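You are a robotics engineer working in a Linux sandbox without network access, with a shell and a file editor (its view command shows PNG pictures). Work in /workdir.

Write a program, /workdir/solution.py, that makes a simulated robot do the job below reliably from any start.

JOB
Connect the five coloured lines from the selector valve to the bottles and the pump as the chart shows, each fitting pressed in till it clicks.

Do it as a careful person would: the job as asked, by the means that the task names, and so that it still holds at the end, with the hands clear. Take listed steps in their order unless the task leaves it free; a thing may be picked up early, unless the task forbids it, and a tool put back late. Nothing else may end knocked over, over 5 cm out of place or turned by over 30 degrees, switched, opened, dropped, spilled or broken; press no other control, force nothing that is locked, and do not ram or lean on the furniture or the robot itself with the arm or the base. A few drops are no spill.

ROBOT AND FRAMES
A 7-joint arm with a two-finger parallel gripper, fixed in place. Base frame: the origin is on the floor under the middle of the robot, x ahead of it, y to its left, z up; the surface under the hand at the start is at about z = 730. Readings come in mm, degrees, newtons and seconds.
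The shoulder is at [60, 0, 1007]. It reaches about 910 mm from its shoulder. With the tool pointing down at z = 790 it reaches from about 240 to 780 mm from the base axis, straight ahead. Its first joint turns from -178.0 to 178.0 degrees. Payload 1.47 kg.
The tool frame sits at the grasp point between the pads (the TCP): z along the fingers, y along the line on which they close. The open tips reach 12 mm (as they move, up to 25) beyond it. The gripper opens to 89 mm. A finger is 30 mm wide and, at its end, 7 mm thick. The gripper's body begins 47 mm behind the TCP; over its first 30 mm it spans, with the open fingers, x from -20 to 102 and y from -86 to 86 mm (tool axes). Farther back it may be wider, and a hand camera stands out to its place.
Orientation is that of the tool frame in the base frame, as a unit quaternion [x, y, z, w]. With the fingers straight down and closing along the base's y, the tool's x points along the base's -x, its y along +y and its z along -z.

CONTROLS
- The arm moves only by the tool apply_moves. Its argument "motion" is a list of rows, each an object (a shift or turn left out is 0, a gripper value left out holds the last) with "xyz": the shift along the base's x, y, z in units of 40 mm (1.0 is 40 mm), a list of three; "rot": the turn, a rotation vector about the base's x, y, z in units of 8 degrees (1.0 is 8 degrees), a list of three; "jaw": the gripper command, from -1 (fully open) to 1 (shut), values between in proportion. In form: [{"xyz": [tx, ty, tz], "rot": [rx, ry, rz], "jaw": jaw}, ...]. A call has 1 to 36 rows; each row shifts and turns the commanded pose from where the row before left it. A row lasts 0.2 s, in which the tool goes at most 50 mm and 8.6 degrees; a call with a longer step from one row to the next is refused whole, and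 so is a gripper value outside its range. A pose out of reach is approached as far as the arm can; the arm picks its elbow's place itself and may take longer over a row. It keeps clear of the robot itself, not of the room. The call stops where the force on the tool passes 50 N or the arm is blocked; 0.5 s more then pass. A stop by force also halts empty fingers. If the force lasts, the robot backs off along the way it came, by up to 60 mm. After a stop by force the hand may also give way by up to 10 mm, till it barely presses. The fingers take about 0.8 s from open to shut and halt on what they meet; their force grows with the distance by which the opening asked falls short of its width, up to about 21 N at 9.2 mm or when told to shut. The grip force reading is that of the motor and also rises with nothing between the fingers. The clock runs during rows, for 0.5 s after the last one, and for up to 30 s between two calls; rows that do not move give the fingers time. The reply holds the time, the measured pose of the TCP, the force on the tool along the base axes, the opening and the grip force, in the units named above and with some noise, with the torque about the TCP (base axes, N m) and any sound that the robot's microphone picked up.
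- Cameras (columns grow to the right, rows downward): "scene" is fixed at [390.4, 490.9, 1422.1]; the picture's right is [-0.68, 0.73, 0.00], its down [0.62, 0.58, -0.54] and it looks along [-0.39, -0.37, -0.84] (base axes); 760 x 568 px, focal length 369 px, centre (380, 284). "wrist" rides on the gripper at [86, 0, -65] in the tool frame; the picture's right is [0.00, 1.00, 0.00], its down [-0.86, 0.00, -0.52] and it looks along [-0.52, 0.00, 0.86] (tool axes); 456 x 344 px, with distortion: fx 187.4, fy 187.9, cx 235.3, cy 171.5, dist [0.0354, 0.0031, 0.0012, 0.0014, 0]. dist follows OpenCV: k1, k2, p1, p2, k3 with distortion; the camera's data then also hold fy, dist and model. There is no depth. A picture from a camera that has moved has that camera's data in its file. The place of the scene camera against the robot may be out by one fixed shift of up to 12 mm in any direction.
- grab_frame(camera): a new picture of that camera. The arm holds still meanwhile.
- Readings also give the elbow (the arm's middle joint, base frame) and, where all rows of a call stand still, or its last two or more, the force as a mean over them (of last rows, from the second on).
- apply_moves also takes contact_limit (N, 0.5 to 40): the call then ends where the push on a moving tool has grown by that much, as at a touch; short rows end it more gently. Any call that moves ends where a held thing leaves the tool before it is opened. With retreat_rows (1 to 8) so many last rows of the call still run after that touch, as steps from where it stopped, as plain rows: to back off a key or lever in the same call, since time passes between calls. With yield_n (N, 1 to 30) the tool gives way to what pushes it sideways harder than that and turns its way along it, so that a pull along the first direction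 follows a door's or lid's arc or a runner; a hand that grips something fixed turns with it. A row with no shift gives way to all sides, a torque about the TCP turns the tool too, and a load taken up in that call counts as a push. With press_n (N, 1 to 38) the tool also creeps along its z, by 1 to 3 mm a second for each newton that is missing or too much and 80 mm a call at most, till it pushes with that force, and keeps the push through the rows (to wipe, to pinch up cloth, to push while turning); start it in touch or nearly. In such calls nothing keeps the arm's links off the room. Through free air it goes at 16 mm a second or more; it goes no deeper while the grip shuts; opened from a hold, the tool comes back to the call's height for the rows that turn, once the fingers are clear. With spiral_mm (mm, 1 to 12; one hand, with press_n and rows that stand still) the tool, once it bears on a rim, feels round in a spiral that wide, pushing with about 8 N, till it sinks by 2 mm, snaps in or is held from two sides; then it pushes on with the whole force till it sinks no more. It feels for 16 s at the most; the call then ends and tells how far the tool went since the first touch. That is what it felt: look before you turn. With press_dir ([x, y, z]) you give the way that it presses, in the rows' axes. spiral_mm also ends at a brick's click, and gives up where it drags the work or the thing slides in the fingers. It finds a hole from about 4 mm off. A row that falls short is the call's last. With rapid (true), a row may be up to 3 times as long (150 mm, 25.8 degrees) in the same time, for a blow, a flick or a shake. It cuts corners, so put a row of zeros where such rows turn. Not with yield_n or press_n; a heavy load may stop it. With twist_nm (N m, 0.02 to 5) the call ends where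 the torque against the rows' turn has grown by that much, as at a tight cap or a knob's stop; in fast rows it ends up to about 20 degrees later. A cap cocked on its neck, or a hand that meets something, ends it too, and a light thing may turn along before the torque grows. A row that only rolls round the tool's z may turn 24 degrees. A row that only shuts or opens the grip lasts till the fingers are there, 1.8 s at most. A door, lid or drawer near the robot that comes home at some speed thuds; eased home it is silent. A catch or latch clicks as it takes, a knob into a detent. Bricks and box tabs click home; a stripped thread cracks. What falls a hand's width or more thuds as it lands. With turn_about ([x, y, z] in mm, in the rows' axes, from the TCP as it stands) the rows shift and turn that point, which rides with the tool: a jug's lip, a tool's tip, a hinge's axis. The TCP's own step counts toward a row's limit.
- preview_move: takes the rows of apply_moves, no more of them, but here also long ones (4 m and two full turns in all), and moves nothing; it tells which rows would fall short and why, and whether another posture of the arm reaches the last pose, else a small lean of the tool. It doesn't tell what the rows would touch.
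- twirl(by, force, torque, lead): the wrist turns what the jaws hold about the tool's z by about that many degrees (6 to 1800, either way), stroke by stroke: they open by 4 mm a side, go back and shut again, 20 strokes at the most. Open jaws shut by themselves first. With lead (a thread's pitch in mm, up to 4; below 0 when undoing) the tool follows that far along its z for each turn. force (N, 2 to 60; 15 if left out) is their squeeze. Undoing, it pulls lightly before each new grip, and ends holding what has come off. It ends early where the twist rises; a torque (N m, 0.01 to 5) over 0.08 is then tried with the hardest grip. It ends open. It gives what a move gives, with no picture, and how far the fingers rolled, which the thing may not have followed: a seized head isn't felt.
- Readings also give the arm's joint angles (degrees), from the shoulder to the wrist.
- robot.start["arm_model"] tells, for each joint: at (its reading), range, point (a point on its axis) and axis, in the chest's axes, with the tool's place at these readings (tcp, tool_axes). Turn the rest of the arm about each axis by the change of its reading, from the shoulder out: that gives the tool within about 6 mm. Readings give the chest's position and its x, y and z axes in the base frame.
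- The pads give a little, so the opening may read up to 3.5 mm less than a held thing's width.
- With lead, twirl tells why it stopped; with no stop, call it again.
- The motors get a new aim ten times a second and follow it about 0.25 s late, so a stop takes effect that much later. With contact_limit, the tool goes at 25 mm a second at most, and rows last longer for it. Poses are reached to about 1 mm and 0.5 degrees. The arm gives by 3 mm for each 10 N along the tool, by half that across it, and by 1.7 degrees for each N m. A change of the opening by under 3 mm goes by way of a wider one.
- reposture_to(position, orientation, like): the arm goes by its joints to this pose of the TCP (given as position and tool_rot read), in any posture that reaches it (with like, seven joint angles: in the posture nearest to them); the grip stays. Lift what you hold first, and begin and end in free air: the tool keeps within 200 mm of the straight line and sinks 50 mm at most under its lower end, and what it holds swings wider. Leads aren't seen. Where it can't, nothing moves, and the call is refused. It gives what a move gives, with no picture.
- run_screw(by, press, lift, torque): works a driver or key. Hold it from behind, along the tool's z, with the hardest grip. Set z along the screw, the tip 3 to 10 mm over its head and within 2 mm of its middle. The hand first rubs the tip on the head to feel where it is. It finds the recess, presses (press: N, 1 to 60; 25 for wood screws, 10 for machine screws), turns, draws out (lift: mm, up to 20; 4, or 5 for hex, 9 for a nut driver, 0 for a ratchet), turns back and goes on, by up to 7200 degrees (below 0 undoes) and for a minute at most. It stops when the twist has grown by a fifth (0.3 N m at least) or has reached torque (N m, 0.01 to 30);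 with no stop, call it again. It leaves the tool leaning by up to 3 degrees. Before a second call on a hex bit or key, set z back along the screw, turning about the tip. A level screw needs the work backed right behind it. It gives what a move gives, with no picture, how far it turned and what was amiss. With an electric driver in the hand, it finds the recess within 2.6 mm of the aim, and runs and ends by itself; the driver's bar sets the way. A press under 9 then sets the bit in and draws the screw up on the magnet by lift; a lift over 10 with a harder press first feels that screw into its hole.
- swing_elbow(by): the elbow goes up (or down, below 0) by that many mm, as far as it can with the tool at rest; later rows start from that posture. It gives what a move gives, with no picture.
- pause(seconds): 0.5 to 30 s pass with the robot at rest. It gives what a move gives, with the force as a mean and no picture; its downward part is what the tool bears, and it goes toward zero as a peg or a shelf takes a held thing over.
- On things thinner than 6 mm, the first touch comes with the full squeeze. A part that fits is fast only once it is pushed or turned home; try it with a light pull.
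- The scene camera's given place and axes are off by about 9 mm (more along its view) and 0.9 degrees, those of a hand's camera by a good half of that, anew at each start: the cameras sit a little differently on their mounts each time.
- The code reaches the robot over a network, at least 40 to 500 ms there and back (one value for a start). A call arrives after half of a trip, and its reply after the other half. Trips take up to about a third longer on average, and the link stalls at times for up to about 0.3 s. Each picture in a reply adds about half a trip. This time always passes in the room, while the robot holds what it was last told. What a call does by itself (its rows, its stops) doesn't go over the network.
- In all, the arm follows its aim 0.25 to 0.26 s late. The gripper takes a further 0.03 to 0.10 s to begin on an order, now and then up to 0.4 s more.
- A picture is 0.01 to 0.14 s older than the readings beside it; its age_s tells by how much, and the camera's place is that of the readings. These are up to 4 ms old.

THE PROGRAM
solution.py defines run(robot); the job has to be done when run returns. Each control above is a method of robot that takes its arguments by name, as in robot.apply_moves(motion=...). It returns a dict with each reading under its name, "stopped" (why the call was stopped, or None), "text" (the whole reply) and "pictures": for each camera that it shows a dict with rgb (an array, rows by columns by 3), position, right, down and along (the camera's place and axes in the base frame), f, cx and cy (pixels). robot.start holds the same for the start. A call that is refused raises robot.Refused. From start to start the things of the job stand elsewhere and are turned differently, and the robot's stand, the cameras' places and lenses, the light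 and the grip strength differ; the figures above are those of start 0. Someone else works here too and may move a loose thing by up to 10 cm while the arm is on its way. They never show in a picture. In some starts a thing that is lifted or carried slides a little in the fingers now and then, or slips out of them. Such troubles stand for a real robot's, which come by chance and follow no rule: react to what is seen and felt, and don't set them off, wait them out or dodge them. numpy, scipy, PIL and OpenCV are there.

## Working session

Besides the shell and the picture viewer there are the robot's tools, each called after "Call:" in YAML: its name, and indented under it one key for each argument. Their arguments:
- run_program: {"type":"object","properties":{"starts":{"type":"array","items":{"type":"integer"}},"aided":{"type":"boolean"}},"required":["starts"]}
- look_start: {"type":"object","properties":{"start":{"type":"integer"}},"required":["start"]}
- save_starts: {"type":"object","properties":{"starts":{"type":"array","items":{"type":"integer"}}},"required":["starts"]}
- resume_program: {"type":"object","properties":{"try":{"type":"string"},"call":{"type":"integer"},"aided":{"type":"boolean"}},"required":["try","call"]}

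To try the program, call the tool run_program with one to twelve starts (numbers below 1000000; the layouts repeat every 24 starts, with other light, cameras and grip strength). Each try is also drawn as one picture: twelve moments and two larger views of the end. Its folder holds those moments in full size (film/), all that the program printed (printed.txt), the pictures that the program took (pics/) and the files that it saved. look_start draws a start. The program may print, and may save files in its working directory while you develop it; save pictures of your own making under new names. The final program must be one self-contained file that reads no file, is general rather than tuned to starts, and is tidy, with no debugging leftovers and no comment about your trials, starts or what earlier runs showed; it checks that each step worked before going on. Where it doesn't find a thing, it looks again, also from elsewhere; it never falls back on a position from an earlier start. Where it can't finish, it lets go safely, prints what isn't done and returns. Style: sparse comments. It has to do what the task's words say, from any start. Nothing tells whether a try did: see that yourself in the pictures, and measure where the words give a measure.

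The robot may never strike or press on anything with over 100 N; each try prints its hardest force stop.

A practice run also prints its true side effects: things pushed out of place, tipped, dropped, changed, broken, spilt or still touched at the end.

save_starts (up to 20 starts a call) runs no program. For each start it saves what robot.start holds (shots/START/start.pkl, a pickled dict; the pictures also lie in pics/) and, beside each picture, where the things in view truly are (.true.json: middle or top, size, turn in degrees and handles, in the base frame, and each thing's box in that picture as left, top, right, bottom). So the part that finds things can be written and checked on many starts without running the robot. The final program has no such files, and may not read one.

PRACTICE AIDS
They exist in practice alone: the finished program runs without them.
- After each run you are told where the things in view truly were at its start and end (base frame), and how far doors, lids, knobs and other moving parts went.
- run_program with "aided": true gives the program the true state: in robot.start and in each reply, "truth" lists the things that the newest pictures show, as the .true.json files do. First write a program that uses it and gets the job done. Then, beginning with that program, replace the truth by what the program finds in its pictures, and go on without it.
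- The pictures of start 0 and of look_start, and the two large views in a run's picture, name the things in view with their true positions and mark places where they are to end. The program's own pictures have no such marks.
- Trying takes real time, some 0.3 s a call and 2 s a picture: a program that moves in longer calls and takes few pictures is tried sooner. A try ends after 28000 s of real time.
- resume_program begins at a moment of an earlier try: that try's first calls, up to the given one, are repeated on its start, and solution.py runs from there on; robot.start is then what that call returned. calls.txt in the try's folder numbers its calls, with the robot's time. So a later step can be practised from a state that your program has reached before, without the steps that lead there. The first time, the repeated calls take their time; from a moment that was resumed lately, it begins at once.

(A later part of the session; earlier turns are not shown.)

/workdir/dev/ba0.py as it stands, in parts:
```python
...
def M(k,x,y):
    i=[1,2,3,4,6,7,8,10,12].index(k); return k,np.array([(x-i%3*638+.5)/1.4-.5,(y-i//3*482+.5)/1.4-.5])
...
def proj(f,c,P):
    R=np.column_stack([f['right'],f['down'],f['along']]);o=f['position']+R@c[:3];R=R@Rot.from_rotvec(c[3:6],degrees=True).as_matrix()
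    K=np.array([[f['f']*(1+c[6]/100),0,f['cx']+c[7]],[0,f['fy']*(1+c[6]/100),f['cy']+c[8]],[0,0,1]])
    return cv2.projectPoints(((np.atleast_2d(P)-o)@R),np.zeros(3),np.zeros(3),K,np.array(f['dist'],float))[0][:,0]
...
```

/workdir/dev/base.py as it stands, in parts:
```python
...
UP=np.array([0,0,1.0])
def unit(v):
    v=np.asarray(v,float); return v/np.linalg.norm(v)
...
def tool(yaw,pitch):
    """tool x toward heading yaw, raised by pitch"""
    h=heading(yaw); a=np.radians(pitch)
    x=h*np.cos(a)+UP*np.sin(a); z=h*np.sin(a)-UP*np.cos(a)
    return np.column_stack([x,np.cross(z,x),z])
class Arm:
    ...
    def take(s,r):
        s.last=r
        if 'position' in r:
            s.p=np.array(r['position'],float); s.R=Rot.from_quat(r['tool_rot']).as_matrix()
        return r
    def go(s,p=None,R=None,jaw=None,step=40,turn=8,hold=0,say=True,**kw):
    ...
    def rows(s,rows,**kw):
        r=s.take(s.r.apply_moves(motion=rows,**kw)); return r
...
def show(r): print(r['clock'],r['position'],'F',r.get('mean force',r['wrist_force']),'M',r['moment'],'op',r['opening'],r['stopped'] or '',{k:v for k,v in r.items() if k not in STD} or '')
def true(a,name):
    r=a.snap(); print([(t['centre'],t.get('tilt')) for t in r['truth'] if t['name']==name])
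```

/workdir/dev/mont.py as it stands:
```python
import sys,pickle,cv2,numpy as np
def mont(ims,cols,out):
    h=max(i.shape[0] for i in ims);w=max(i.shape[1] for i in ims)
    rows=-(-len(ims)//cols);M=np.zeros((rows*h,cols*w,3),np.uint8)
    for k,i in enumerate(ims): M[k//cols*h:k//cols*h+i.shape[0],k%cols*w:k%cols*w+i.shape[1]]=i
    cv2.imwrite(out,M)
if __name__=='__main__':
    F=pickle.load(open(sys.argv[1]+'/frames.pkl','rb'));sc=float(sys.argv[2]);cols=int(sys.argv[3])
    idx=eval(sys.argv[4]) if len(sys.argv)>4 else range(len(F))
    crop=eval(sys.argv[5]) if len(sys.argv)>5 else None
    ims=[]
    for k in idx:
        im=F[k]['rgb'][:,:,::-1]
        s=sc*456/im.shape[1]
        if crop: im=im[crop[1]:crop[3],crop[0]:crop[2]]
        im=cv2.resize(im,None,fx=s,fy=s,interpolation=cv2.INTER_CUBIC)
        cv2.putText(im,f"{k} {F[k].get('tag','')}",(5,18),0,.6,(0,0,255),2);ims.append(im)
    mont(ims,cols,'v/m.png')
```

Call:
resume_program:
  try: "runs/007_start0"
  call: 30
  aided: true

```text
start 0: the program ran to its end; ended at 67 s after 10 calls; force stops 0; side effects: none; picture: runs/008_start0/film.png
truly, at the start (base frame, mm): red line middle [60.0, 425.0, 732.0]; red fitting middle [-88.0, 559.0, 736.0], turned 48.0 degrees; red fitting middle [208.0, 290.0, 736.0], turned 48.0 degrees; white line middle [133.0, 443.0, 732.0]; white fitting middle [-15.0, 577.0, 736.0], turned 48.0 degrees; white fitting middle [282.0, 309.0, 736.0], turned 48.0 degrees; yellow line middle [102.0, 498.0, 732.0]; yellow fitting middle [-40.0, 639.0, 736.0], turned 45.0 degrees; yellow fitting middle [243.0, 356.0, 736.0], turned 45.0 degrees; blue line middle [136.0, 515.0, 732.0]; blue fitting middle [-5.0, 657.0, 736.0], turned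 45.0 degrees; blue fitting middle [278.0, 374.0, 736.0], turned 45.0 degrees; green line middle [151.0, 562.0, 732.0]; green fitting middle [7.0, 701.0, 736.0], turned 46.0 degrees; green fitting middle [294.0, 422.0, 736.0], turned 46.0 degrees
truly, at the end (base frame, mm): red line middle [252.0, 519.0, 777.0]; red fitting middle [219.0, 631.0, 801.0], turned 48.0 degrees; red fitting middle [209.0, 348.0, 737.0], turned -20.0 degrees; white line middle [133.0, 443.0, 732.0]; white fitting middle [-15.0, 577.0, 736.0], turned 48.0 degrees; white fitting middle [282.0, 309.0, 736.0], turned 48.0 degrees; yellow line middle [102.0, 498.0, 732.0]; yellow fitting middle [-40.0, 639.0, 736.0], turned 45.0 degrees; yellow fitting middle [243.0, 356.0, 736.0], turned 45.0 degrees; blue line middle [136.0, 515.0, 732.0]; blue fitting middle [-5.0, 657.0, 736.0], turned 45.0 degrees; blue fitting middle [278.0, 374.0, 736.0], turned 45.0 degrees; green line middle [151.0, 562.0, 732.0]; green fitting middle [7.0, 701.0, 736.0], turned 46.0 degrees; green fitting middle [294.0, 422.0, 736.0], turned 46.0 degrees; tip rack middle [569.0, 279.0, 757.0], turned -45.0 degrees

[([219.0, 631.0, 801.0], 3), ([209.0, 348.0, 737.0], 86)]
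[{'name': 'red line', 'centre': [252.0, 519.0, 777.0], 'corners': [[212.0, 368.0, 738.0], [212.0, 368.0, 738.0], [266.0, 592.0, 825.0], [218.0, 631.0, 821.0]], 'top_z': 846.0}, {'name': 'red fitting', 'centre': [219.0, 631.0, 801.0], 'size': [14.0, 14.0, 40.0], 'yaw': 48.0, 'tilt': 3, 'foot_top_z': [781.0, 822.0]}, {'name': 'red fitting', 'centre': [209.0, 348.0, 737.0], 'size': [14.0, 14.0, 40.0], 'yaw': -20.0, 'tilt': 86, 'foot_top_z': [727.0, 747.0]}, {'name': 'white line', 'centre': [133.0, 443.0, 732.0], 'corners': [[0.0, 564.0, 736.0], [267.0, 323.0, 736.0], [267.0, 323.0, 736.0], [0.0, 564.0, 736.0]], 'top_z': 736.0}, {'name': 'white fitting', 'centre': [-15.0, 577.0, 736.0], 'size': [14.0, 14.0, 40.0], 'yaw': 48.0, 'tilt': 90, 'foot_top_z': [727.0, 745.0]}, {'name': 'white fitting', 'centre': [282.0, 309.0, 736.0], 'size': [14.0, 14.0, 40.0], 'yaw': 48.0, 'tilt': 90, 'foot_top_z': [727.0, 745.0]}, {'name': 'yellow line', 'centre': [102.0, 498.0, 732.0], 'corners': [[-25.0, 625.0, 736.0], [229.0, 370.0, 736.0], [229.0, 370.0, 736.0], [-25.0, 625.0, 736.0]], 'top_z': 736.0}, {'name': 'yellow fitting', 'centre': [-40.0, 639.0, 736.0], 'size': [14.0, 14.0, 40.0], 'yaw': 45.0, 'tilt': 90, 'foot_top_z': [727.0, 745.0]}, {'name': 'yellow fitting', 'centre': [243.0, 356.0, 736.0], 'size': [14.0, 14.0, 40.0], 'yaw': 45.0, 'tilt': 90, 'foot_top_z': [727.0, 745.0]}, {'name': 'blue line', 'centre': [136.0, 515.0, 732.0], 'corners': [[9.0, 643.0, 736.0], [264.0, 388.0, 736.0], [264.0, 388.0, 736.0], [9.0, 643.0, 736.0]], 'top_z': 736.0}, {'name': 'blue fitting', 'centre': [-5.0, 657.0, 736.0], 'size': [14.0, 14.0, 40.0], 'yaw': 45.0, 'tilt': 90, 'foot_top_z': [727.0, 745.0]}, {'name': 'blue fitting', 'centre': [278.0, 374.0, 736.0], 'size': [14.0, 14.0, 40.0], 'yaw': 45.0, 'tilt':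 90, 'foot_top_z': [727.0, 745.0]}, {'name': 'green line', 'centre': [151.0, 562.0, 732.0], 'corners': [[22.0, 687.0, 736.0], [280.0, 436.0, 736.0], [280.0, 436.0, 736.0], [22.0, 687.0, 736.0]], 'top_z': 736.0}, {'name': 'green fitting', 'centre': [7.0, 701.0, 736.0], 'size': [14.0, 14.0, 40.0], 'yaw': 46.0, 'tilt': 90, 'foot_top_z': [727.0, 745.0]}, {'name': 'green fitting', 'centre': [294.0, 422.0, 736.0], 'size': [14.0, 14.0, 40.0], 'yaw': 46.0, 'tilt': 90, 'foot_top_z': [727.0, 745.0]}, {'name': 'tip rack', 'centre': [569.0, 279.0, 757.0], 'size': [50.0, 100.0, 55.0], 'yaw': -45.0, 'tilt': 0, 'foot_top_z': [730.0, 785.0]}]
```

```bash
cd /workdir; d=$(ls -d runs/*|tail -1); head -9 $d/printed.txt; python3 dev/mont.py $d 1.3 3 "range(5)"
```

```text
56.5 [195.4, 620.7, 811.9] F [-0.34, -1.77, -3.59] M [-0.04, 0.11, -0.02] op 12.7  
57.9 [194.9, 621.5, 811.9] F [0.03, -0.29, -0.66] M [-0.01, 0.01, 0.06] op 24.7  
[([219.0, 631.0, 801.0], 3), ([209.0, 348.0, 737.0], 86)]
go [160.  605.8 823.7] -> [161.1, 604.9, 822.5] err 0.0 F [-0.4, 0.2, 0.1] op 24.7 0.1 q [124.1, 44.4, -29.9, 106.8, -78.8, 51.9, 143.6] None t 60.3
[([219.0, 631.0, 801.0], 3), ([209.0, 348.0, 737.0], 86)]
go [120.2 544.5 900. ] -> [119.8, 544.9, 900.1] err 0.4 F [-0.5, -0.1, -0.2] op 24.7 0.0 q [121.3, 15.7, -24.9, 121.3, -63.2, 47.1, 119.5] None t 62.9
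[([219.0, 631.0, 801.0], 3), ([209.0, 348.0, 737.0], 86)]
go [176.8 388.9 900. ] -> [176.4, 389.3, 901.4] err 0.45 F [0.1, -0.5, 0.0] op 24.7 0.1 q [114.1, -23.1, -37.6, 154.1, -63.9, 32.7, 82.8] None t 65.9
[([219.0, 631.0, 801.0], 3), ([209.0, 348.0, 737.0], 86)]
```

View /workdir/v/m.png

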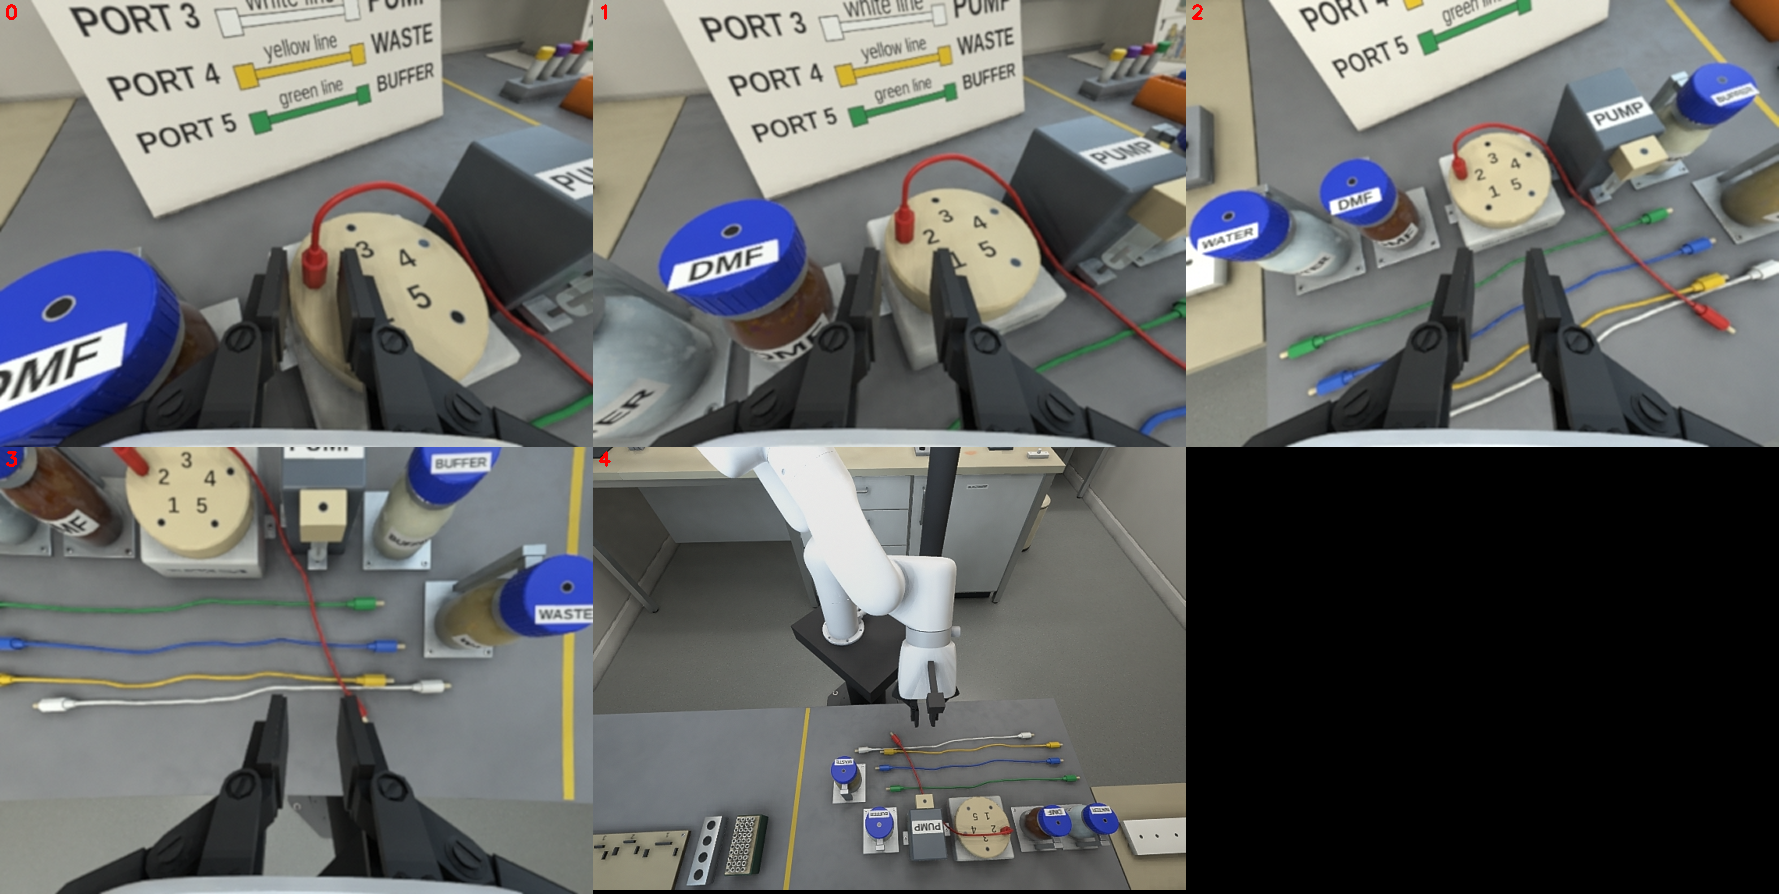

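```bash
cd /workdir; cat dev/base.py > solution.py; cat >> solution.py <<'EOF'
def run(robot):
    a=Arm(robot); Z=dict(xyz=[0,0,0]); t=time.time()
    S=lambda d: dict(xyz=list(np.array(d,float)/40))
    a.go([198.3,621.1,825],hold=2)
    cur=np.zeros(2)
    for y in [0,0.7,-0.7,1.4,-1.4]:
        out=[]
        for x in np.arange(-2.1,2.2,0.7):
            d=np.array([x,y])-cur;cur=np.array([x,y])
            r=a.rows([S([*d,0]),Z,S([0,0,-2]),S([0,0,-1.5]),S([0,0,-1]),Z,Z,Z])
            out.append((*r['position'],r['mean force'][2]))
            a.rows([S([0,0,4.5])])
        print(out)
    print(time.time()-t)
EOF
```

```text
(no output)
```

Call:
resume_program:
  try: "runs/005_start0"
  call: 24

```text
start 0: the program ran to its end; ended at 173 s after 71 calls; force stops 0; side effects: sv red line a is still touched; picture: runs/009_start0/film.png
truly, at the start (base frame, mm): red line middle [60.0, 425.0, 732.0]; red fitting middle [-88.0, 559.0, 736.0], turned 48.0 degrees; red fitting middle [208.0, 290.0, 736.0], turned 48.0 degrees; white line middle [133.0, 443.0, 732.0]; white fitting middle [-15.0, 577.0, 736.0], turned 48.0 degrees; white fitting middle [282.0, 309.0, 736.0], turned 48.0 degrees; yellow line middle [102.0, 498.0, 732.0]; yellow fitting middle [-40.0, 639.0, 736.0], turned 45.0 degrees; yellow fitting middle [243.0, 356.0, 736.0], turned 45.0 degrees; blue line middle [136.0, 515.0, 732.0]; blue fitting middle [-5.0, 657.0, 736.0], turned 45.0 degrees; blue fitting middle [278.0, 374.0, 736.0], turned 45.0 degrees; green line middle [151.0, 562.0, 732.0]; green fitting middle [7.0, 701.0, 736.0], turned 46.0 degrees; green fitting middle [294.0, 422.0, 736.0], turned 46.0 degrees
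truly, at the end (base frame, mm): red line middle [254.0, 519.0, 779.0]; red fitting middle [221.0, 629.0, 813.0], turned 47.0 degrees; red fitting middle [208.0, 348.0, 737.0], turned -21.0 degrees; white line middle [133.0, 443.0, 732.0]; white fitting middle [282.0, 309.0, 736.0], turned 48.0 degrees; yellow line middle [102.0, 498.0, 732.0]; yellow fitting middle [-40.0, 639.0, 736.0], turned 45.0 degrees; yellow fitting middle [243.0, 356.0, 736.0], turned 45.0 degrees; blue line middle [136.0, 515.0, 732.0]; blue fitting middle [-5.0, 657.0, 736.0], turned 45.0 degrees; blue fitting middle [278.0, 374.0, 736.0], turned 45.0 degrees; green line middle [151.0, 562.0, 732.0]; green fitting middle [7.0, 701.0, 736.0], turned 46.0 degrees; green fitting middle [294.0, 422.0, 736.0], turned 46.0 degrees; line chart middle [472.0, 772.0, 863.0], turned -34.0 degrees; manifold cover middle [-25.0, 902.0, 739.0], turned -45.0 degrees
go [198.3 621.1 825. ] -> [198.7, 621.1, 824.9] err 0.0 F [0.0, -0.9, 0.0] op 12.4 21.2 q [119.9, 44.8, -32.2, 104.8, -80.0, 44.7, 141.0] None t 39.9
[(196.4, 621.7, 822.6, 3.47), (197.6, 621.0, 822.2, 3.08), (198.1, 621.2, 821.6, 1.44), (198.2, 621.4, 821.1, 1.73), (199.2, 621.5, 821.2, 1.97), (199.4, 621.5, 821.0, 1.57), (199.7, 621.9, 821.0, 1.53)]
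[(196.2, 622.6, 822.7, 3.65), (197.0, 622.8, 822.5, 3.98), (197.0, 622.4, 822.4, 3.21), (197.9, 622.5, 822.3, 3.82), (198.9, 622.0, 821.0, 1.74), (199.7, 622.2, 820.8, 1.73), (200.3, 622.0, 820.9, 1.94)]
[(196.3, 620.8, 822.4, 3.3), (196.4, 621.3, 822.4, 3.6), (197.4, 620.9, 822.5, 3.54), (198.3, 620.7, 822.4, 3.35), (199.0, 620.2, 822.5, 2.88), (199.2, 621.2, 821.3, 2.21), (199.6, 620.8, 821.2, 1.08)]
[(196.3, 622.9, 822.3, 3.26), (196.6, 623.2, 822.1, 3.75), (197.6, 623.2, 822.3, 2.69), (198.7, 622.0, 820.8, 1.93), (199.1, 622.0, 820.6, 1.58), (199.8, 622.3, 821.0, 1.67), (200.0, 622.4, 821.3, 1.92)]
[(195.7, 620.1, 822.3, 3.51), (197.4, 620.5, 821.9, 3.63), (197.7, 620.4, 822.1, 2.91), (198.0, 620.3, 822.1, 3.35), (198.7, 620.0, 822.1, 3.56), (199.8, 619.7, 822.2, 3.48), (200.2, 619.6, 822.1, 3.29)]
106.04913926124573
```

```bash
cd /workdir; cat dev/base.py > solution.py; cat >> solution.py <<'EOF'
def run(robot):
    a=Arm(robot); Z=dict(xyz=[0,0,0]); t=time.time()
    S=lambda d: dict(xyz=list(np.array(d,float)/40))
    a.go([199.1,621.5,824],hold=2)
    for i in range(26):
        r=a.rows([S([0,0,-1]),Z,Z,Z]); show(r)
        if r['mean force'][2]>20: break
    true(a,'red fitting')
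    show(a.rows([S([0,0,9]),Z,Z,Z]))
    show(a.rows([dict(jaw=.45)]));a.go(a.p-a.R[:,2]*60,hold=2);a.go(a.p+UP*60,hold=2)
    print(a.last['joint angles'])
    q=[float(x) for x in Rot.from_matrix(a.R).as_quat()]
    for like in [[110,25,-10,115,-85,40,140],[80,20,10,120,50,-60,0]]:
        try: r=a.take(robot.reposture_to(position=list(a.p),orientation=q,like=like)); print(r['text'])
        except robot.Refused as e: print('refused',e)
    print(time.time()-t)
EOF
```

```text
(no output)
```

Call:
resume_program:
  try: "runs/005_start0"
  call: 24
  aided: true

```text
start 0: the program ran to its end; ended at 95 s after 31 calls; force stops 0; side effects: none; picture: runs/010_start0/film.png
truly, at the start (base frame, mm): red line middle [60.0, 425.0, 732.0]; red fitting middle [-88.0, 559.0, 736.0], turned 48.0 degrees; red fitting middle [208.0, 290.0, 736.0], turned 48.0 degrees; white line middle [133.0, 443.0, 732.0]; white fitting middle [-15.0, 577.0, 736.0], turned 48.0 degrees; white fitting middle [282.0, 309.0, 736.0], turned 48.0 degrees; yellow line middle [102.0, 498.0, 732.0]; yellow fitting middle [-40.0, 639.0, 736.0], turned 45.0 degrees; yellow fitting middle [243.0, 356.0, 736.0], turned 45.0 degrees; blue line middle [136.0, 515.0, 732.0]; blue fitting middle [-5.0, 657.0, 736.0], turned 45.0 degrees; blue fitting middle [278.0, 374.0, 736.0], turned 45.0 degrees; green line middle [151.0, 562.0, 732.0]; green fitting middle [7.0, 701.0, 736.0], turned 46.0 degrees; green fitting middle [294.0, 422.0, 736.0], turned 46.0 degrees
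truly, at the end (base frame, mm): red line middle [254.0, 520.0, 775.0]; red fitting middle [220.0, 632.0, 800.0], turned 46.0 degrees; red fitting middle [209.0, 348.0, 737.0], turned -20.0 degrees; white line middle [133.0, 443.0, 732.0]; white fitting middle [282.0, 309.0, 736.0], turned 48.0 degrees; yellow line middle [102.0, 498.0, 732.0]; yellow fitting middle [243.0, 356.0, 736.0], turned 45.0 degrees; blue line middle [136.0, 515.0, 732.0]; blue fitting middle [278.0, 374.0, 736.0], turned 45.0 degrees; green line middle [151.0, 562.0, 732.0]; green fitting middle [7.0, 701.0, 736.0], turned 46.0 degrees; green fitting middle [294.0, 422.0, 736.0], turned 46.0 degrees; line chart middle [472.0, 772.0, 863.0], turned -34.0 degrees; stopcock middle [98.0, 944.0, 753.0], turned -45.0 degrees; manifold cover middle [-25.0, 902.0, 739.0], turned -45.0 degrees; cartridge stopper middle [125.0, 971.0, 748.0], turned -45.0 degrees
.3 [199.0, 621.8, 817.6] F [-1.26, -2.36, 8.01] M [-0.04, -0.13, -0.04] op 12.4  
59.0 [198.9, 621.6, 817.1] F [-1.46, -1.84, 8.78] M [0.0, -0.13, -0.04] op 12.4  
60.8 [198.9, 621.6, 816.9] F [-1.86, -1.89, 9.28] M [0.01, -0.12, 0.03] op 12.4  
62.5 [199.0, 621.8, 816.5] F [-1.85, -2.33, 10.5] M [0.01, -0.2, -0.04] op 12.4  
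64.3 [199.0, 621.9, 813.3] F [-1.41, -1.17, 8.05] M [0.08, -0.11, -0.01] op 12.4  {'heard': 'snap'}
66.0 [199.0, 621.9, 812.5] F [-1.76, -1.53, 8.31] M [0.05, -0.16, -0.03] op 12.4  
67.7 [198.9, 621.9, 812.5] F [-1.75, -1.88, 9.69] M [0.04, -0.17, -0.02] op 12.4  
69.5 [198.9, 621.9, 812.4] F [-2.45, -3.04, 11.31] M [0.06, -0.17, -0.03] op 12.4  
71.2 [198.9, 621.9, 812.4] F [-2.64, -3.41, 12.82] M [0.0, -0.19, -0.04] op 12.4  
72.9 [198.8, 622.0, 812.3] F [-2.82, -4.46, 14.25] M [0.01, -0.23, -0.07] op 12.4  
74.7 [198.8, 622.0, 812.3] F [-3.15, -3.92, 14.43] M [0.0, -0.25, -0.07] op 12.4  
76.4 [198.8, 622.0, 812.2] F [-3.24, -4.92, 16.08] M [0.02, -0.32, -0.06] op 12.4  
78.1 [198.8, 622.0, 812.2] F [-3.71, -5.85, 17.97] M [0.02, -0.3, -0.1] op 12.4  
79.9 [198.7, 622.1, 812.1] F [-4.42, -7.24, 20.75] M [-0.04, -0.35, -0.1] op 12.4  
[([220.0, 632.0, 800.0], 1), ([209.0, 348.0, 737.0], 86)]
82.3 [199.0, 622.1, 812.4] F [-0.92, -0.42, 6.48] M [0.07, -0.2, 0.01] op 12.4  
84.2 [199.8, 620.4, 812.4] F [0.39, -4.0, 2.03] M [0.06, -0.07, 0.25] op 24.6  
go [148.5 596.4 832.2] -> [147.7, 596.9, 829.7] err 0.66 F [0.6, 0.0, -0.5] op 24.5 0.0 q [125.0, 41.0, -29.4, 109.1, -77.4, 51.2, 141.6] None t 86.0
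go [147.7 596.9 889.7] -> [148.0, 597.3, 890.0] err 0.28 F [-0.4, -0.4, 0.2] op 24.5 0.0 q [125.7, 32.5, -30.0, 111.2, -77.2, 53.5, 135.3] None t 87.7
[125.7, 32.5, -30.0, 111.2, -77.2, 53.5, 135.3]
clock: 88.9
position: [148.0, 597.3, 890.0]
tool_rot: [0.799, 0.176, 0.562, -0.124]
wrist_force: [-0.9, -0.1, -0.1]
moment: [-0.01, 0.02, 0.02]
opening: 24.5
gripper_force: 0.2
joint angles: [124.2, 32.1, -28.2, 111.2, -78.0, 54.4, 135.5]
elbow: [-27.5, 178.8, 1231.2]
chest position: [-0.2, -0.1, 1006.8]
chest axes: [[1.0, 0.0, 0.0], [0.0, 1.0, 0.0], [0.0, 0.0, 1.0]]
clock: 95.0
position: [148.4, 597.0, 889.9]
tool_rot: [0.799, 0.177, 0.562, -0.123]
wrist_force: [-1.4, -0.4, -0.2]
moment: [-0.04, 0.0, -0.01]
opening: 24.5
gripper_force: 0.1
joint angles: [103.9, 57.3, 4.0, 79.9, 95.3, -72.3, -45.6]
elbow: [-9.9, 264.1, 1122.1]
chest position: [-0.2, -0.1, 1006.8]
chest axes: [[1.0, 0.0, 0.0], [0.0, 1.0, 0.0], [0.0, 0.0, 1.0]]
35.25233769416809
```

```bash
cd /workdir; d=$(ls -d runs/*|tail -1); head -32 $d/printed.txt
```

```text
go [199.1 621.5 824. ] -> [199.4, 621.8, 823.9] err 0.0 F [0.0, -0.9, 0.0] op 12.4 21.2 q [119.7, 45.1, -32.2, 104.6, -80.0, 44.6, 141.1] None t 39.9
41.7 [199.4, 622.0, 823.0] F [0.15, -0.19, -0.25] M [-0.01, -0.01, -0.01] op 12.4  
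43.4 [199.3, 622.2, 822.1] F [0.06, -0.2, 0.44] M [-0.03, 0.02, 0.03] op 12.4  
45.1 [199.1, 621.8, 821.5] F [-0.54, -0.11, 1.45] M [0.0, -0.04, 0.0] op 12.4  
46.8 [199.1, 622.0, 820.8] F [-0.23, -0.16, 2.27] M [-0.03, -0.01, -0.01] op 12.4  
48.6 [199.1, 621.8, 819.7] F [-0.14, -0.35, 3.65] M [0.01, -0.07, -0.01] op 12.4  
50.3 [199.2, 621.7, 819.4] F [-0.62, 0.22, 4.0] M [0.02, -0.06, 0.01] op 12.4  
52.1 [198.9, 621.9, 818.7] F [-0.45, -1.09, 4.84] M [0.03, -0.07, -0.05] op 12.4  
53.8 [198.9, 621.8, 818.4] F [-1.01, -0.66, 5.47] M [0.05, -0.08, 0.01] op 12.4  
55.5 [199.0, 621.8, 817.8] F [-1.01, -1.9, 7.3] M [-0.02, -0.12, -0.01] op 12.4  
57.3 [199.0, 621.8, 817.6] F [-1.26, -2.36, 8.01] M [-0.04, -0.13, -0.04] op 12.4  
59.0 [198.9, 621.6, 817.1] F [-1.46, -1.84, 8.78] M [0.0, -0.13, -0.04] op 12.4  
60.8 [198.9, 621.6, 816.9] F [-1.86, -1.89, 9.28] M [0.01, -0.12, 0.03] op 12.4  
62.5 [199.0, 621.8, 816.5] F [-1.85, -2.33, 10.5] M [0.01, -0.2, -0.04] op 12.4  
64.3 [199.0, 621.9, 813.3] F [-1.41, -1.17, 8.05] M [0.08, -0.11, -0.01] op 12.4  {'heard': 'snap'}
66.0 [199.0, 621.9, 812.5] F [-1.76, -1.53, 8.31] M [0.05, -0.16, -0.03] op 12.4  
67.7 [198.9, 621.9, 812.5] F [-1.75, -1.88, 9.69] M [0.04, -0.17, -0.02] op 12.4  
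69.5 [198.9, 621.9, 812.4] F [-2.45, -3.04, 11.31] M [0.06, -0.17, -0.03] op 12.4  
71.2 [198.9, 621.9, 812.4] F [-2.64, -3.41, 12.82] M [0.0, -0.19, -0.04] op 12.4  
72.9 [198.8, 622.0, 812.3] F [-2.82, -4.46, 14.25] M [0.01, -0.23, -0.07] op 12.4  
74.7 [198.8, 622.0, 812.3] F [-3.15, -3.92, 14.43] M [0.0, -0.25, -0.07] op 12.4  
76.4 [198.8, 622.0, 812.2] F [-3.24, -4.92, 16.08] M [0.02, -0.32, -0.06] op 12.4  
78.1 [198.8, 622.0, 812.2] F [-3.71, -5.85, 17.97] M [0.02, -0.3, -0.1] op 12.4  
79.9 [198.7, 622.1, 812.1] F [-4.42, -7.24, 20.75] M [-0.04, -0.35, -0.1] op 12.4  
[([220.0, 632.0, 800.0], 1), ([209.0, 348.0, 737.0], 86)]
82.3 [199.0, 622.1, 812.4] F [-0.92, -0.42, 6.48] M [0.07, -0.2, 0.01] op 12.4  
84.2 [199.8, 620.4, 812.4] F [0.39, -4.0, 2.03] M [0.06, -0.07, 0.25] op 24.6  
go [148.5 596.4 832.2] -> [147.7, 596.9, 829.7] err 0.66 F [0.6, 0.0, -0.5] op 24.5 0.0 q [125.0, 41.0, -29.4, 109.1, -77.4, 51.2, 141.6] None t 86.0
go [147.7 596.9 889.7] -> [148.0, 597.3, 890.0] err 0.28 F [-0.4, -0.4, 0.2] op 24.5 0.0 q [125.7, 32.5, -30.0, 111.2, -77.2, 53.5, 135.3] None t 87.7
[125.7, 32.5, -30.0, 111.2, -77.2, 53.5, 135.3]
clock: 88.9
position: [148.0, 597.3, 890.0]
```

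```bash
cd /workdir; cat >> dev/ba0.py <<'EOF'
print('---')
def tri(l):
    s=least_squares(lambda P:np.concatenate([proj(F[k],c,P)[0]-uv for k,uv in l]),[234,603,780]);p=s.x
    return np.array([(p[0]+p[1])/2**.5,(p[1]-p[0])/2**.5,p[2]]).round(1),round(s.cost,1)
for n,l in {'pumpFL':[M(1,412,166),M(3,1577,231),M(4,132,749)],'pumpFR':[M(1,467,167),M(3,1676,231),M(4,231,749)],'pumpBL':[M(1,412,89),M(3,1575,95),M(4,129,612),M(2,1195,111)],
 'blockFL':[M(3,1597,275),M(4,151,793),M(1,423,191)],'blockFR':[M(3,1652,275),M(1,454,191)],'blockBL':[M(3,1597,234),M(4,150,752)],
 'labelFL':[M(3,1578,198),M(4,131,716),M(2,1198,262)],'labelBL':[M(3,1578,164),M(4,131,681),M(2,1196,205)],
 'vbaseFL':[M(2,897,315),M(1,286,201),M(3,1411,264)],'vbaseBL':[M(2,897,150),M(1,286,112),M(3,1411,128)],'vbaseFR':[M(2,1064,317),M(1,373,202)],
 'bufpost':[M(3,1756,132),M(4,319,649),M(1,512,111)],'bufplateBL':[M(3,1676,166),M(4,293,670)],'dmfplateFR':[M(2,872,279),M(1,268,189),M(3,1406,239)],
 'dmflabelFR':[M(6,1085,750),M(2,715,276),M(1,226,152)],'dmflabelBR':[M(6,1085,729),M(2,715,245)]}.items(): print(n,tri(l))
for s,uv in [(0,(421,234)),(4,(586,223)),(6,(191,852-568)),(7,(1158-760,729-568)),(18,(208,872-568))]:
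    f=pickle.load(open(f'shots/{s}/start.pkl','rb'))['pictures']['scene']
    v=(uv[0]-f['cx'])/f['f']*f['right']+(uv[1]-f['cy'])/f['f']*f['down']+f['along'];print(s,f['position']+v*(742-f['position'][2])/v[2])
import json
for s in range(24):
    for cam in ['scene','wrist']:
        t=[x for x in json.load(open(f'shots/{s}/pics/000_{cam}.true.json'))['things'] if 'chart' in x['name']]
        if t: print(s,t);break
print([t for t in F[12]['truth'] if 'chart' in t['name']])
EOF
python3 dev/ba0.py | sed -n '/---/,$p'; python3 -c "
import pickle
F=pickle.load(open('runs/005_start0/frames.pkl','rb'))
print([t for t in F[5]['truth'] if 'chart' in t['name']])"
```

```text
---
pumpFL (array([563.4, 167.3, 828.9]), np.float64(0.4))
pumpFR (array([563.4, 111.2, 829.2]), np.float64(0.5))
pumpBL (array([640.7, 168.5, 829.3]), np.float64(0.8))
blockFL (array([538.4, 155.8, 829.6]), np.float64(0.2))
blockFR (array([538.5, 124.4, 829.6]), np.float64(0.2))
blockBL (array([561.8, 156.2, 830.3]), np.float64(0.0))
labelFL (array([581. , 166.9, 830.5]), np.float64(4.2))
labelBL (array([602.3, 167.2, 829.6]), np.float64(1.3))
vbaseFL (array([537.4, 307. , 767. ]), np.float64(1.3))
vbaseBL (array([646.5, 307.8, 765.7]), np.float64(0.3))
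vbaseFR (array([535.7, 194.6, 759.8]), np.float64(0.0))
bufpost (array([623.7,  61.4, 818.2]), np.float64(0.1))
bufplateBL (array([625.3,  88.5, 740.1]), np.float64(0.2))
dmfplateFR (array([556.5, 335.8, 734.8]), np.float64(0.4))
dmflabelFR (array([573.4, 354.2, 840.4]), np.float64(1.3))
dmflabelBR (array([585.1, 354.4, 840.6]), np.float64(0.2))
0 [-94.03 170.24 742.  ]
4 [-75.73 167.06 742.  ]
6 [-126.55  152.74  742.  ]
7 [-105.86  198.26  742.  ]
18 [-89.62 164.73 742.  ]
20 [{'name': 'line chart', 'centre': [553.0, 698.0, 863.0], 'size': [420.0, 193.0, 265.0], 'yaw': -59.0, 'tilt': 0, 'foot_top_z': [730.0, 995.0], 'box': [83, 113, 352, 345]}]
[{'name': 'line chart', 'centre': [472.0, 772.0, 863.0], 'size': [420.0, 193.0, 265.0], 'yaw': -34.0, 'tilt': 0, 'foot_top_z': [730.0, 995.0]}]
[]
```

```bash
cd /workdir; cat > dev/kin.py <<'EOF'
import sys;sys.path.insert(0,'dev')
from base import *
np.set_printoptions(precision=0,suppress=True,linewidth=170)
d=pickle.load(open('shots/0/start.pkl','rb'));m=d['arm_model']
at=np.array(m['at']);rg=np.array(m['range']);pt=np.array(m['point'])+d['chest position'];ax=np.array([unit(a) for a in m['axis']]);tcp=np.array(m['tcp'])+d['chest position'];R0=np.array(m['tool_axes']).T
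def fk(q):
    n=len(q);R=np.tile(np.eye(3),(n,1,1));t=np.zeros((n,3));P=[];A=[]
    for j in range(7):
        p=R@pt[j]+t;P.append(p);A.append(R@ax[j])
        R=R@Rot.from_rotvec(np.outer(q[:,j]-at[j],ax[j]),degrees=True).as_matrix();t=p-R@pt[j]
    return R@tcp+t,R@R0,np.stack(P,1),np.stack(A,1)
def ik(p,R,q,it=40):
    for _ in range(it):
        c,Rc,P,A=fk(q);e=np.hstack([(p-c)/300,Rot.from_matrix(R@Rc.transpose(0,2,1)).as_rotvec()])
        J=np.concatenate([np.cross(A,c[:,None]-P)/300,A],2)
        dq=(J@np.linalg.solve(J.transpose(0,2,1)@J+1e-3*np.eye(6),e[...,None]))[...,0]
        dq=np.degrees(dq);dq/=np.maximum(1,abs(dq).max(1,keepdims=True)/25);q=np.clip(q+dq,rg[:,0],rg[:,1])
    return q[np.linalg.norm(e,axis=1)<2e-3]
if __name__=='__main__':
  rng=np.random.default_rng(0)
  for name,p,R in [('p3',P(605,253,812),tool(45,70)),('p5 25',P(540,240,812),tool(25,70)),('p1 60',P(540,270,812),tool(60,70)),('buf',P(565,58,860),tool(35,80)),('waste',P(470,-10,860),tool(20,80)),('water',P(575,457,860),tool(45,80)),('pickL',P(330,440,760),tool(-45,-20)),('pickR',P(350,70,760),tool(135,-20))]:
    t=time.time();q=ik(p,R,rng.uniform(rg[:,0],rg[:,1],(1500,7)));_,_,Pp,_=fk(q)
    ok=(Pp[:,3,2]>1050)&(abs(q[:,2])<90)&(q[:,0]>-20)&(q[:,0]<140);q=q[ok];Pp=Pp[ok]
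    print(name,len(q),time.time()-t);keep=[]
    for i in np.lexsort((q[:,0],np.sign(q[:,5]))):
        if all(abs(q[i]-q[k]).max()>28 for k in keep): keep.append(i);print('  ',q[i],'elbow',Pp[i,3],'w',Pp[i,5])
EOF
python3 dev/kin.py
```

```text
p3 152 0.26808929443359375
   [ 50.  75.  53. 103.  31. -85. -51.] elbow [ 213.  251. 1054.] w [ 32. 473. 851.]
   [ 71.  58.  23. 107.  45. -71. -28.] elbow [ 128.  267. 1120.] w [ 44. 451. 833.]
   [ 95.  54.  -5. 110.  52. -57. -10.] elbow [  40.  268. 1135.] w [ 58. 434. 826.]
   [120.  61. -34. 115.  52. -41.  13.] elbow [ -54.  255. 1111.] w [ 79. 413. 827.]
   [135.  72. -53. 121.  37. -30.  42.] elbow [-113.  235. 1066.] w [107. 393. 843.]
   [  18.   75.   70.  123. -158.   84.  114.] elbow [ 319.  133. 1067.] w [142. 401. 926.]
   [  39.   45.   47.  120. -141.   67.  138.] elbow [ 219.  176. 1187.] w [135. 420. 949.]
   [  70.   34.   13.  118. -133.   53.  152.] elbow [ 121.  199. 1220.] w [126. 434. 960.]
   [  97.   35.  -17.  116. -129.   42.  162.] elbow [  48.  211. 1217.] w [119. 444. 965.]
   [ 129.   53.  -54.  111. -128.   20. -175.] elbow [ -68.  222. 1159.] w [ 99. 466. 968.]
p5 25 129 0.2615797519683838
   [ 68.  71.  43.  96.  57. -95. -37.] elbow [ 137.  281. 1066.] w [-36. 486. 839.]
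   [ 90.  59.  13.  98.  78. -75. -26.] elbow [  47.  278. 1112.] w [-33. 474. 832.]
   [115.  60. -17.  99.  96. -55. -24.] elbow [ -44.  259. 1110.] w [-33. 472. 831.]
   [136.  73. -45.  95. 128. -35. -41.] elbow [-123.  229. 1060.] w [-37. 490. 842.]
   [  29.   77.   73.  125. -144.  114.  125.] elbow [ 289.  184. 1056.] w [ 42. 403. 937.]
   [  45.   49.   54.  122. -120.   92.  142.] elbow [ 202.  201. 1175.] w [ 40. 419. 952.]
   [  70.   35.   26.  120. -107.   74.  148.] elbow [ 111.  203. 1218.] w [ 39. 427. 957.]
   [ 96.  33.  -4. 120. -99.  60. 151.] elbow [  41.  201. 1226.] w [ 38. 430. 959.]
   [123.  38. -33. 119. -89.  46. 152.] elbow [ -32.  196. 1211.] w [ 38. 431. 960.]
p1 60 125 0.26494431495666504
   [ 41.  76.  58. 122.  18. -87. -55.] elbow [ 252.  223. 1052.] w [ 14. 390. 855.]
   [ 62.  55.  31. 125.  28. -77. -25.] elbow [ 160.  248. 1137.] w [ 35. 368. 832.]
   [ 91.  48.  -1. 128.  31. -67.  -1.] elbow [  57.  254. 1163.] w [ 61. 350. 825.]
   [119.  54. -32. 132.  28. -57.  24.] elbow [ -44.  244. 1143.] w [ 90. 336. 831.]
   [137.  68. -53. 135.  18. -50.  52.] elbow [-120.  223. 1088.] w [119. 328. 853.]
   [   8.   77.   71.  135. -169.   75.  109.] elbow [ 341.   87. 1054.] w [142. 343. 919.]
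   [  27.   44.   55.  133. -156.   64.  138.] elbow [ 241.  141. 1197.] w [129. 363. 950.]
   [  57.   29.   27.  131. -151.   54.  156.] elbow [ 141.  166. 1241.] w [113. 377. 962.]
   [  91.   27.   -7.  129. -149.   47.  170.] elbow [  63.  178. 1246.] w [ 99. 388. 967.]
   [ 121.   33.  -37.  127. -150.   39. -175.] elbow [ -13.  184. 1230.] w [ 82. 398. 968.]
buf 126 0.26438474655151367
   [ 42.  53.  31. 134.  29. -94. -20.] elbow [ 234.  196. 1147.] w [134. 316. 833.]
   [ 70.  46.   3. 137.  37. -83.   0.] elbow [ 141.  233. 1174.] w [149. 293. 828.]
   [ 99.  49. -26. 140.  40. -72.  19.] elbow [  44.  254. 1162.] w [163. 274. 832.]
   [127.  69. -53. 145.  35. -54.  50.] elbow [ -79.  251. 1085.] w [186. 249. 854.]
   [ -18.   73.   72.  150. -175.   91.  114.] elbow [ 347.  -39. 1077.] w [204. 247. 933.]
   [  -4.   43.   67.  148. -158.   83.  139.] elbow [ 277.   32. 1208.] w [196. 266. 960.]
   [  32.   20.   35.  146. -146.   70.  160.] elbow [ 161.   99. 1269.] w [184. 287. 973.]
   [  60.   16.    8.  145. -144.   65.  167.] elbow [ 119.  118. 1274.] w [180. 294. 976.]
   [  93.   18.  -24.  144. -142.   60.  174.] elbow [  75.  137. 1271.] w [175. 302. 977.]
   [ 123.   28.  -53.  142. -140.   50. -175.] elbow [   4.  163. 1250.] w [166. 314. 977.]
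waste 71 0.26253247261047363
   [ 66.  45.  11. 150.  54. -95.   7.] elbow [ 152.  227. 1176.] w [102. 229. 829.]
   [ 94.  45. -13. 152.  60. -80.  19.] elbow [  55.  244. 1178.] w [108. 214. 832.]
   [125.  55. -37. 156.  63. -59.  34.] elbow [ -64.  236. 1140.] w [115. 199. 840.]
   [ -20.   60.   76.  166. -158.  112.  131.] elbow [ 323.  -41. 1141.] w [139. 191. 952.]
   [  -8.   31.   76.  163. -136.   95.  153.] elbow [ 226.   28. 1253.] w [134. 214. 970.]
   [  22.   11.   50.  160. -126.   79.  165.] elbow [ 126.   70. 1289.] w [130. 228. 975.]
   [  60.    7.   14.  160. -124.   74.  168.] elbow [  93.   81. 1291.] w [129. 232. 976.]
   [  89.    7.  -15.  159. -123.   71.  170.] elbow [  75.   87. 1291.] w [128. 234. 977.]
   [ 117.   10.  -42.  159. -122.   67.  172.] elbow [  52.   94. 1289.] w [127. 236. 977.]
water 53 0.26593685150146484
   [  57.   74.   64.   94. -151.   94.  117.] elbow [ 177.  267. 1067.] w [-36. 514. 937.]
   [  76.   54.   35.   92. -127.   78.  132.] elbow [  95.  263. 1143.] w [-42. 524. 953.]
   [  98.   48.    5.   90. -112.   63.  139.] elbow [  22.  251. 1162.] w [-46. 530. 960.]
   [124.  54. -32.  89. -92.  43. 143.] elbow [ -64.  233. 1144.] w [-49. 533. 963.]
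pickL 230 0.26140761375427246
   [ 58.  80.  82.  91.  95. -63.  14.] elbow [ 168.  274. 1050.] w [ -80.  521. 1017.]
   [ 67.  60.  58.  88. 124. -44.   3.] elbow [ 125.  264. 1129.] w [ -71.  533. 1018.]
   [ 77.  52.  37.  84. 152. -37. -17.] elbow [  87.  257. 1155.] w [ -51.  549. 1017.]
   [  90.   48.   13.   82. -175.  -35.  -42.] elbow [  50.  251. 1166.] w [ -20.  558. 1011.]
   [ 103.   47.  -11.   85. -146.  -38.  -64.] elbow [  15.  246. 1169.] w [   8.  555. 1003.]
   [ 120.   52.  -38.   89. -117.  -47.  -83.] elbow [ -39.  239. 1154.] w [ 29. 545. 995.]
   [136.  71. -69.  91. -89. -68. -90.] elbow [-108.  232. 1086.] w [ 36. 538. 992.]
   [  33.   79.   78.  115.  -89.   55. -167.] elbow [ 276.  200. 1054.] w [ 43. 448. 967.]
   [  46.   50.   55.  118.  -62.   27. -175.] elbow [ 197.  205. 1173.] w [ 37. 439. 966.]
   [ 55.  42.  44. 120. -45.  19. 175.] elbow [ 157.  204. 1202.] w [ 28. 430. 966.]
   [ 72.  33.  29. 123. -13.  12. 152.] elbow [  99.  197. 1227.] w [  1. 415. 969.]
   [ 88.  30.  15. 122.  17.  13. 129.] elbow [  52.  190. 1236.] w [-28. 411. 975.]
   [114.  30. -10. 119.  48.  19. 108.] elbow [  -9.  178. 1236.] w [-54. 418. 984.]
pickR 213 0.2577798366546631
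   [  20.   80.   79.  128.   96.  -95. -168.] elbow [ 314.  149. 1050.] w [ 78. 395. 966.]
   [ 41.  42.  49. 124. 124. -59. 175.] elbow [ 200.  175. 1203.] w [ 93. 412. 966.]
   [ 66.  32.  19. 120. 144. -48. 157.] elbow [ 126.  189. 1228.] w [113. 424. 968.]
   [ 89.  32. -11. 118. 164. -43. 137.] elbow [  72.  199. 1228.] w [137. 430. 973.]
   [ 108.   37.  -36.  118. -175.  -42.  117.] elbow [  25.  208. 1217.] w [164. 427. 980.]
   [ 127.   52.  -66.  121. -142.  -49.   84.] elbow [ -47.  224. 1170.] w [197. 405. 995.]
   [-11.  79.  90. 143. -85. 101.  -4.] elbow [ 352.   -3. 1062.] w [ 185.  303. 1018.]
   [ -9.  51.  83. 144. -72.  76.  -8.] elbow [ 297.   14. 1187.] w [ 181.  299. 1018.]
   [  4.  18.  67. 147. -49.  48. -22.] elbow [ 167.   57. 1279.] w [ 165.  290. 1016.]
   [ 32.   9.  40. 148. -37.  41. -31.] elbow [ 113.   73. 1291.] w [ 154.  286. 1014.]
   [ 61.   7.  12. 149. -31.  39. -35.] elbow [  92.   79. 1292.] w [ 149.  284. 1013.]
   [ 89.   7. -16. 149. -27.  37. -39.] elbow [  75.   83. 1292.] w [ 144.  284. 1012.]
   [121.   9. -46. 150. -19.  35. -44.] elbow [  51.   90. 1291.] w [ 137.  283. 1011.]
```

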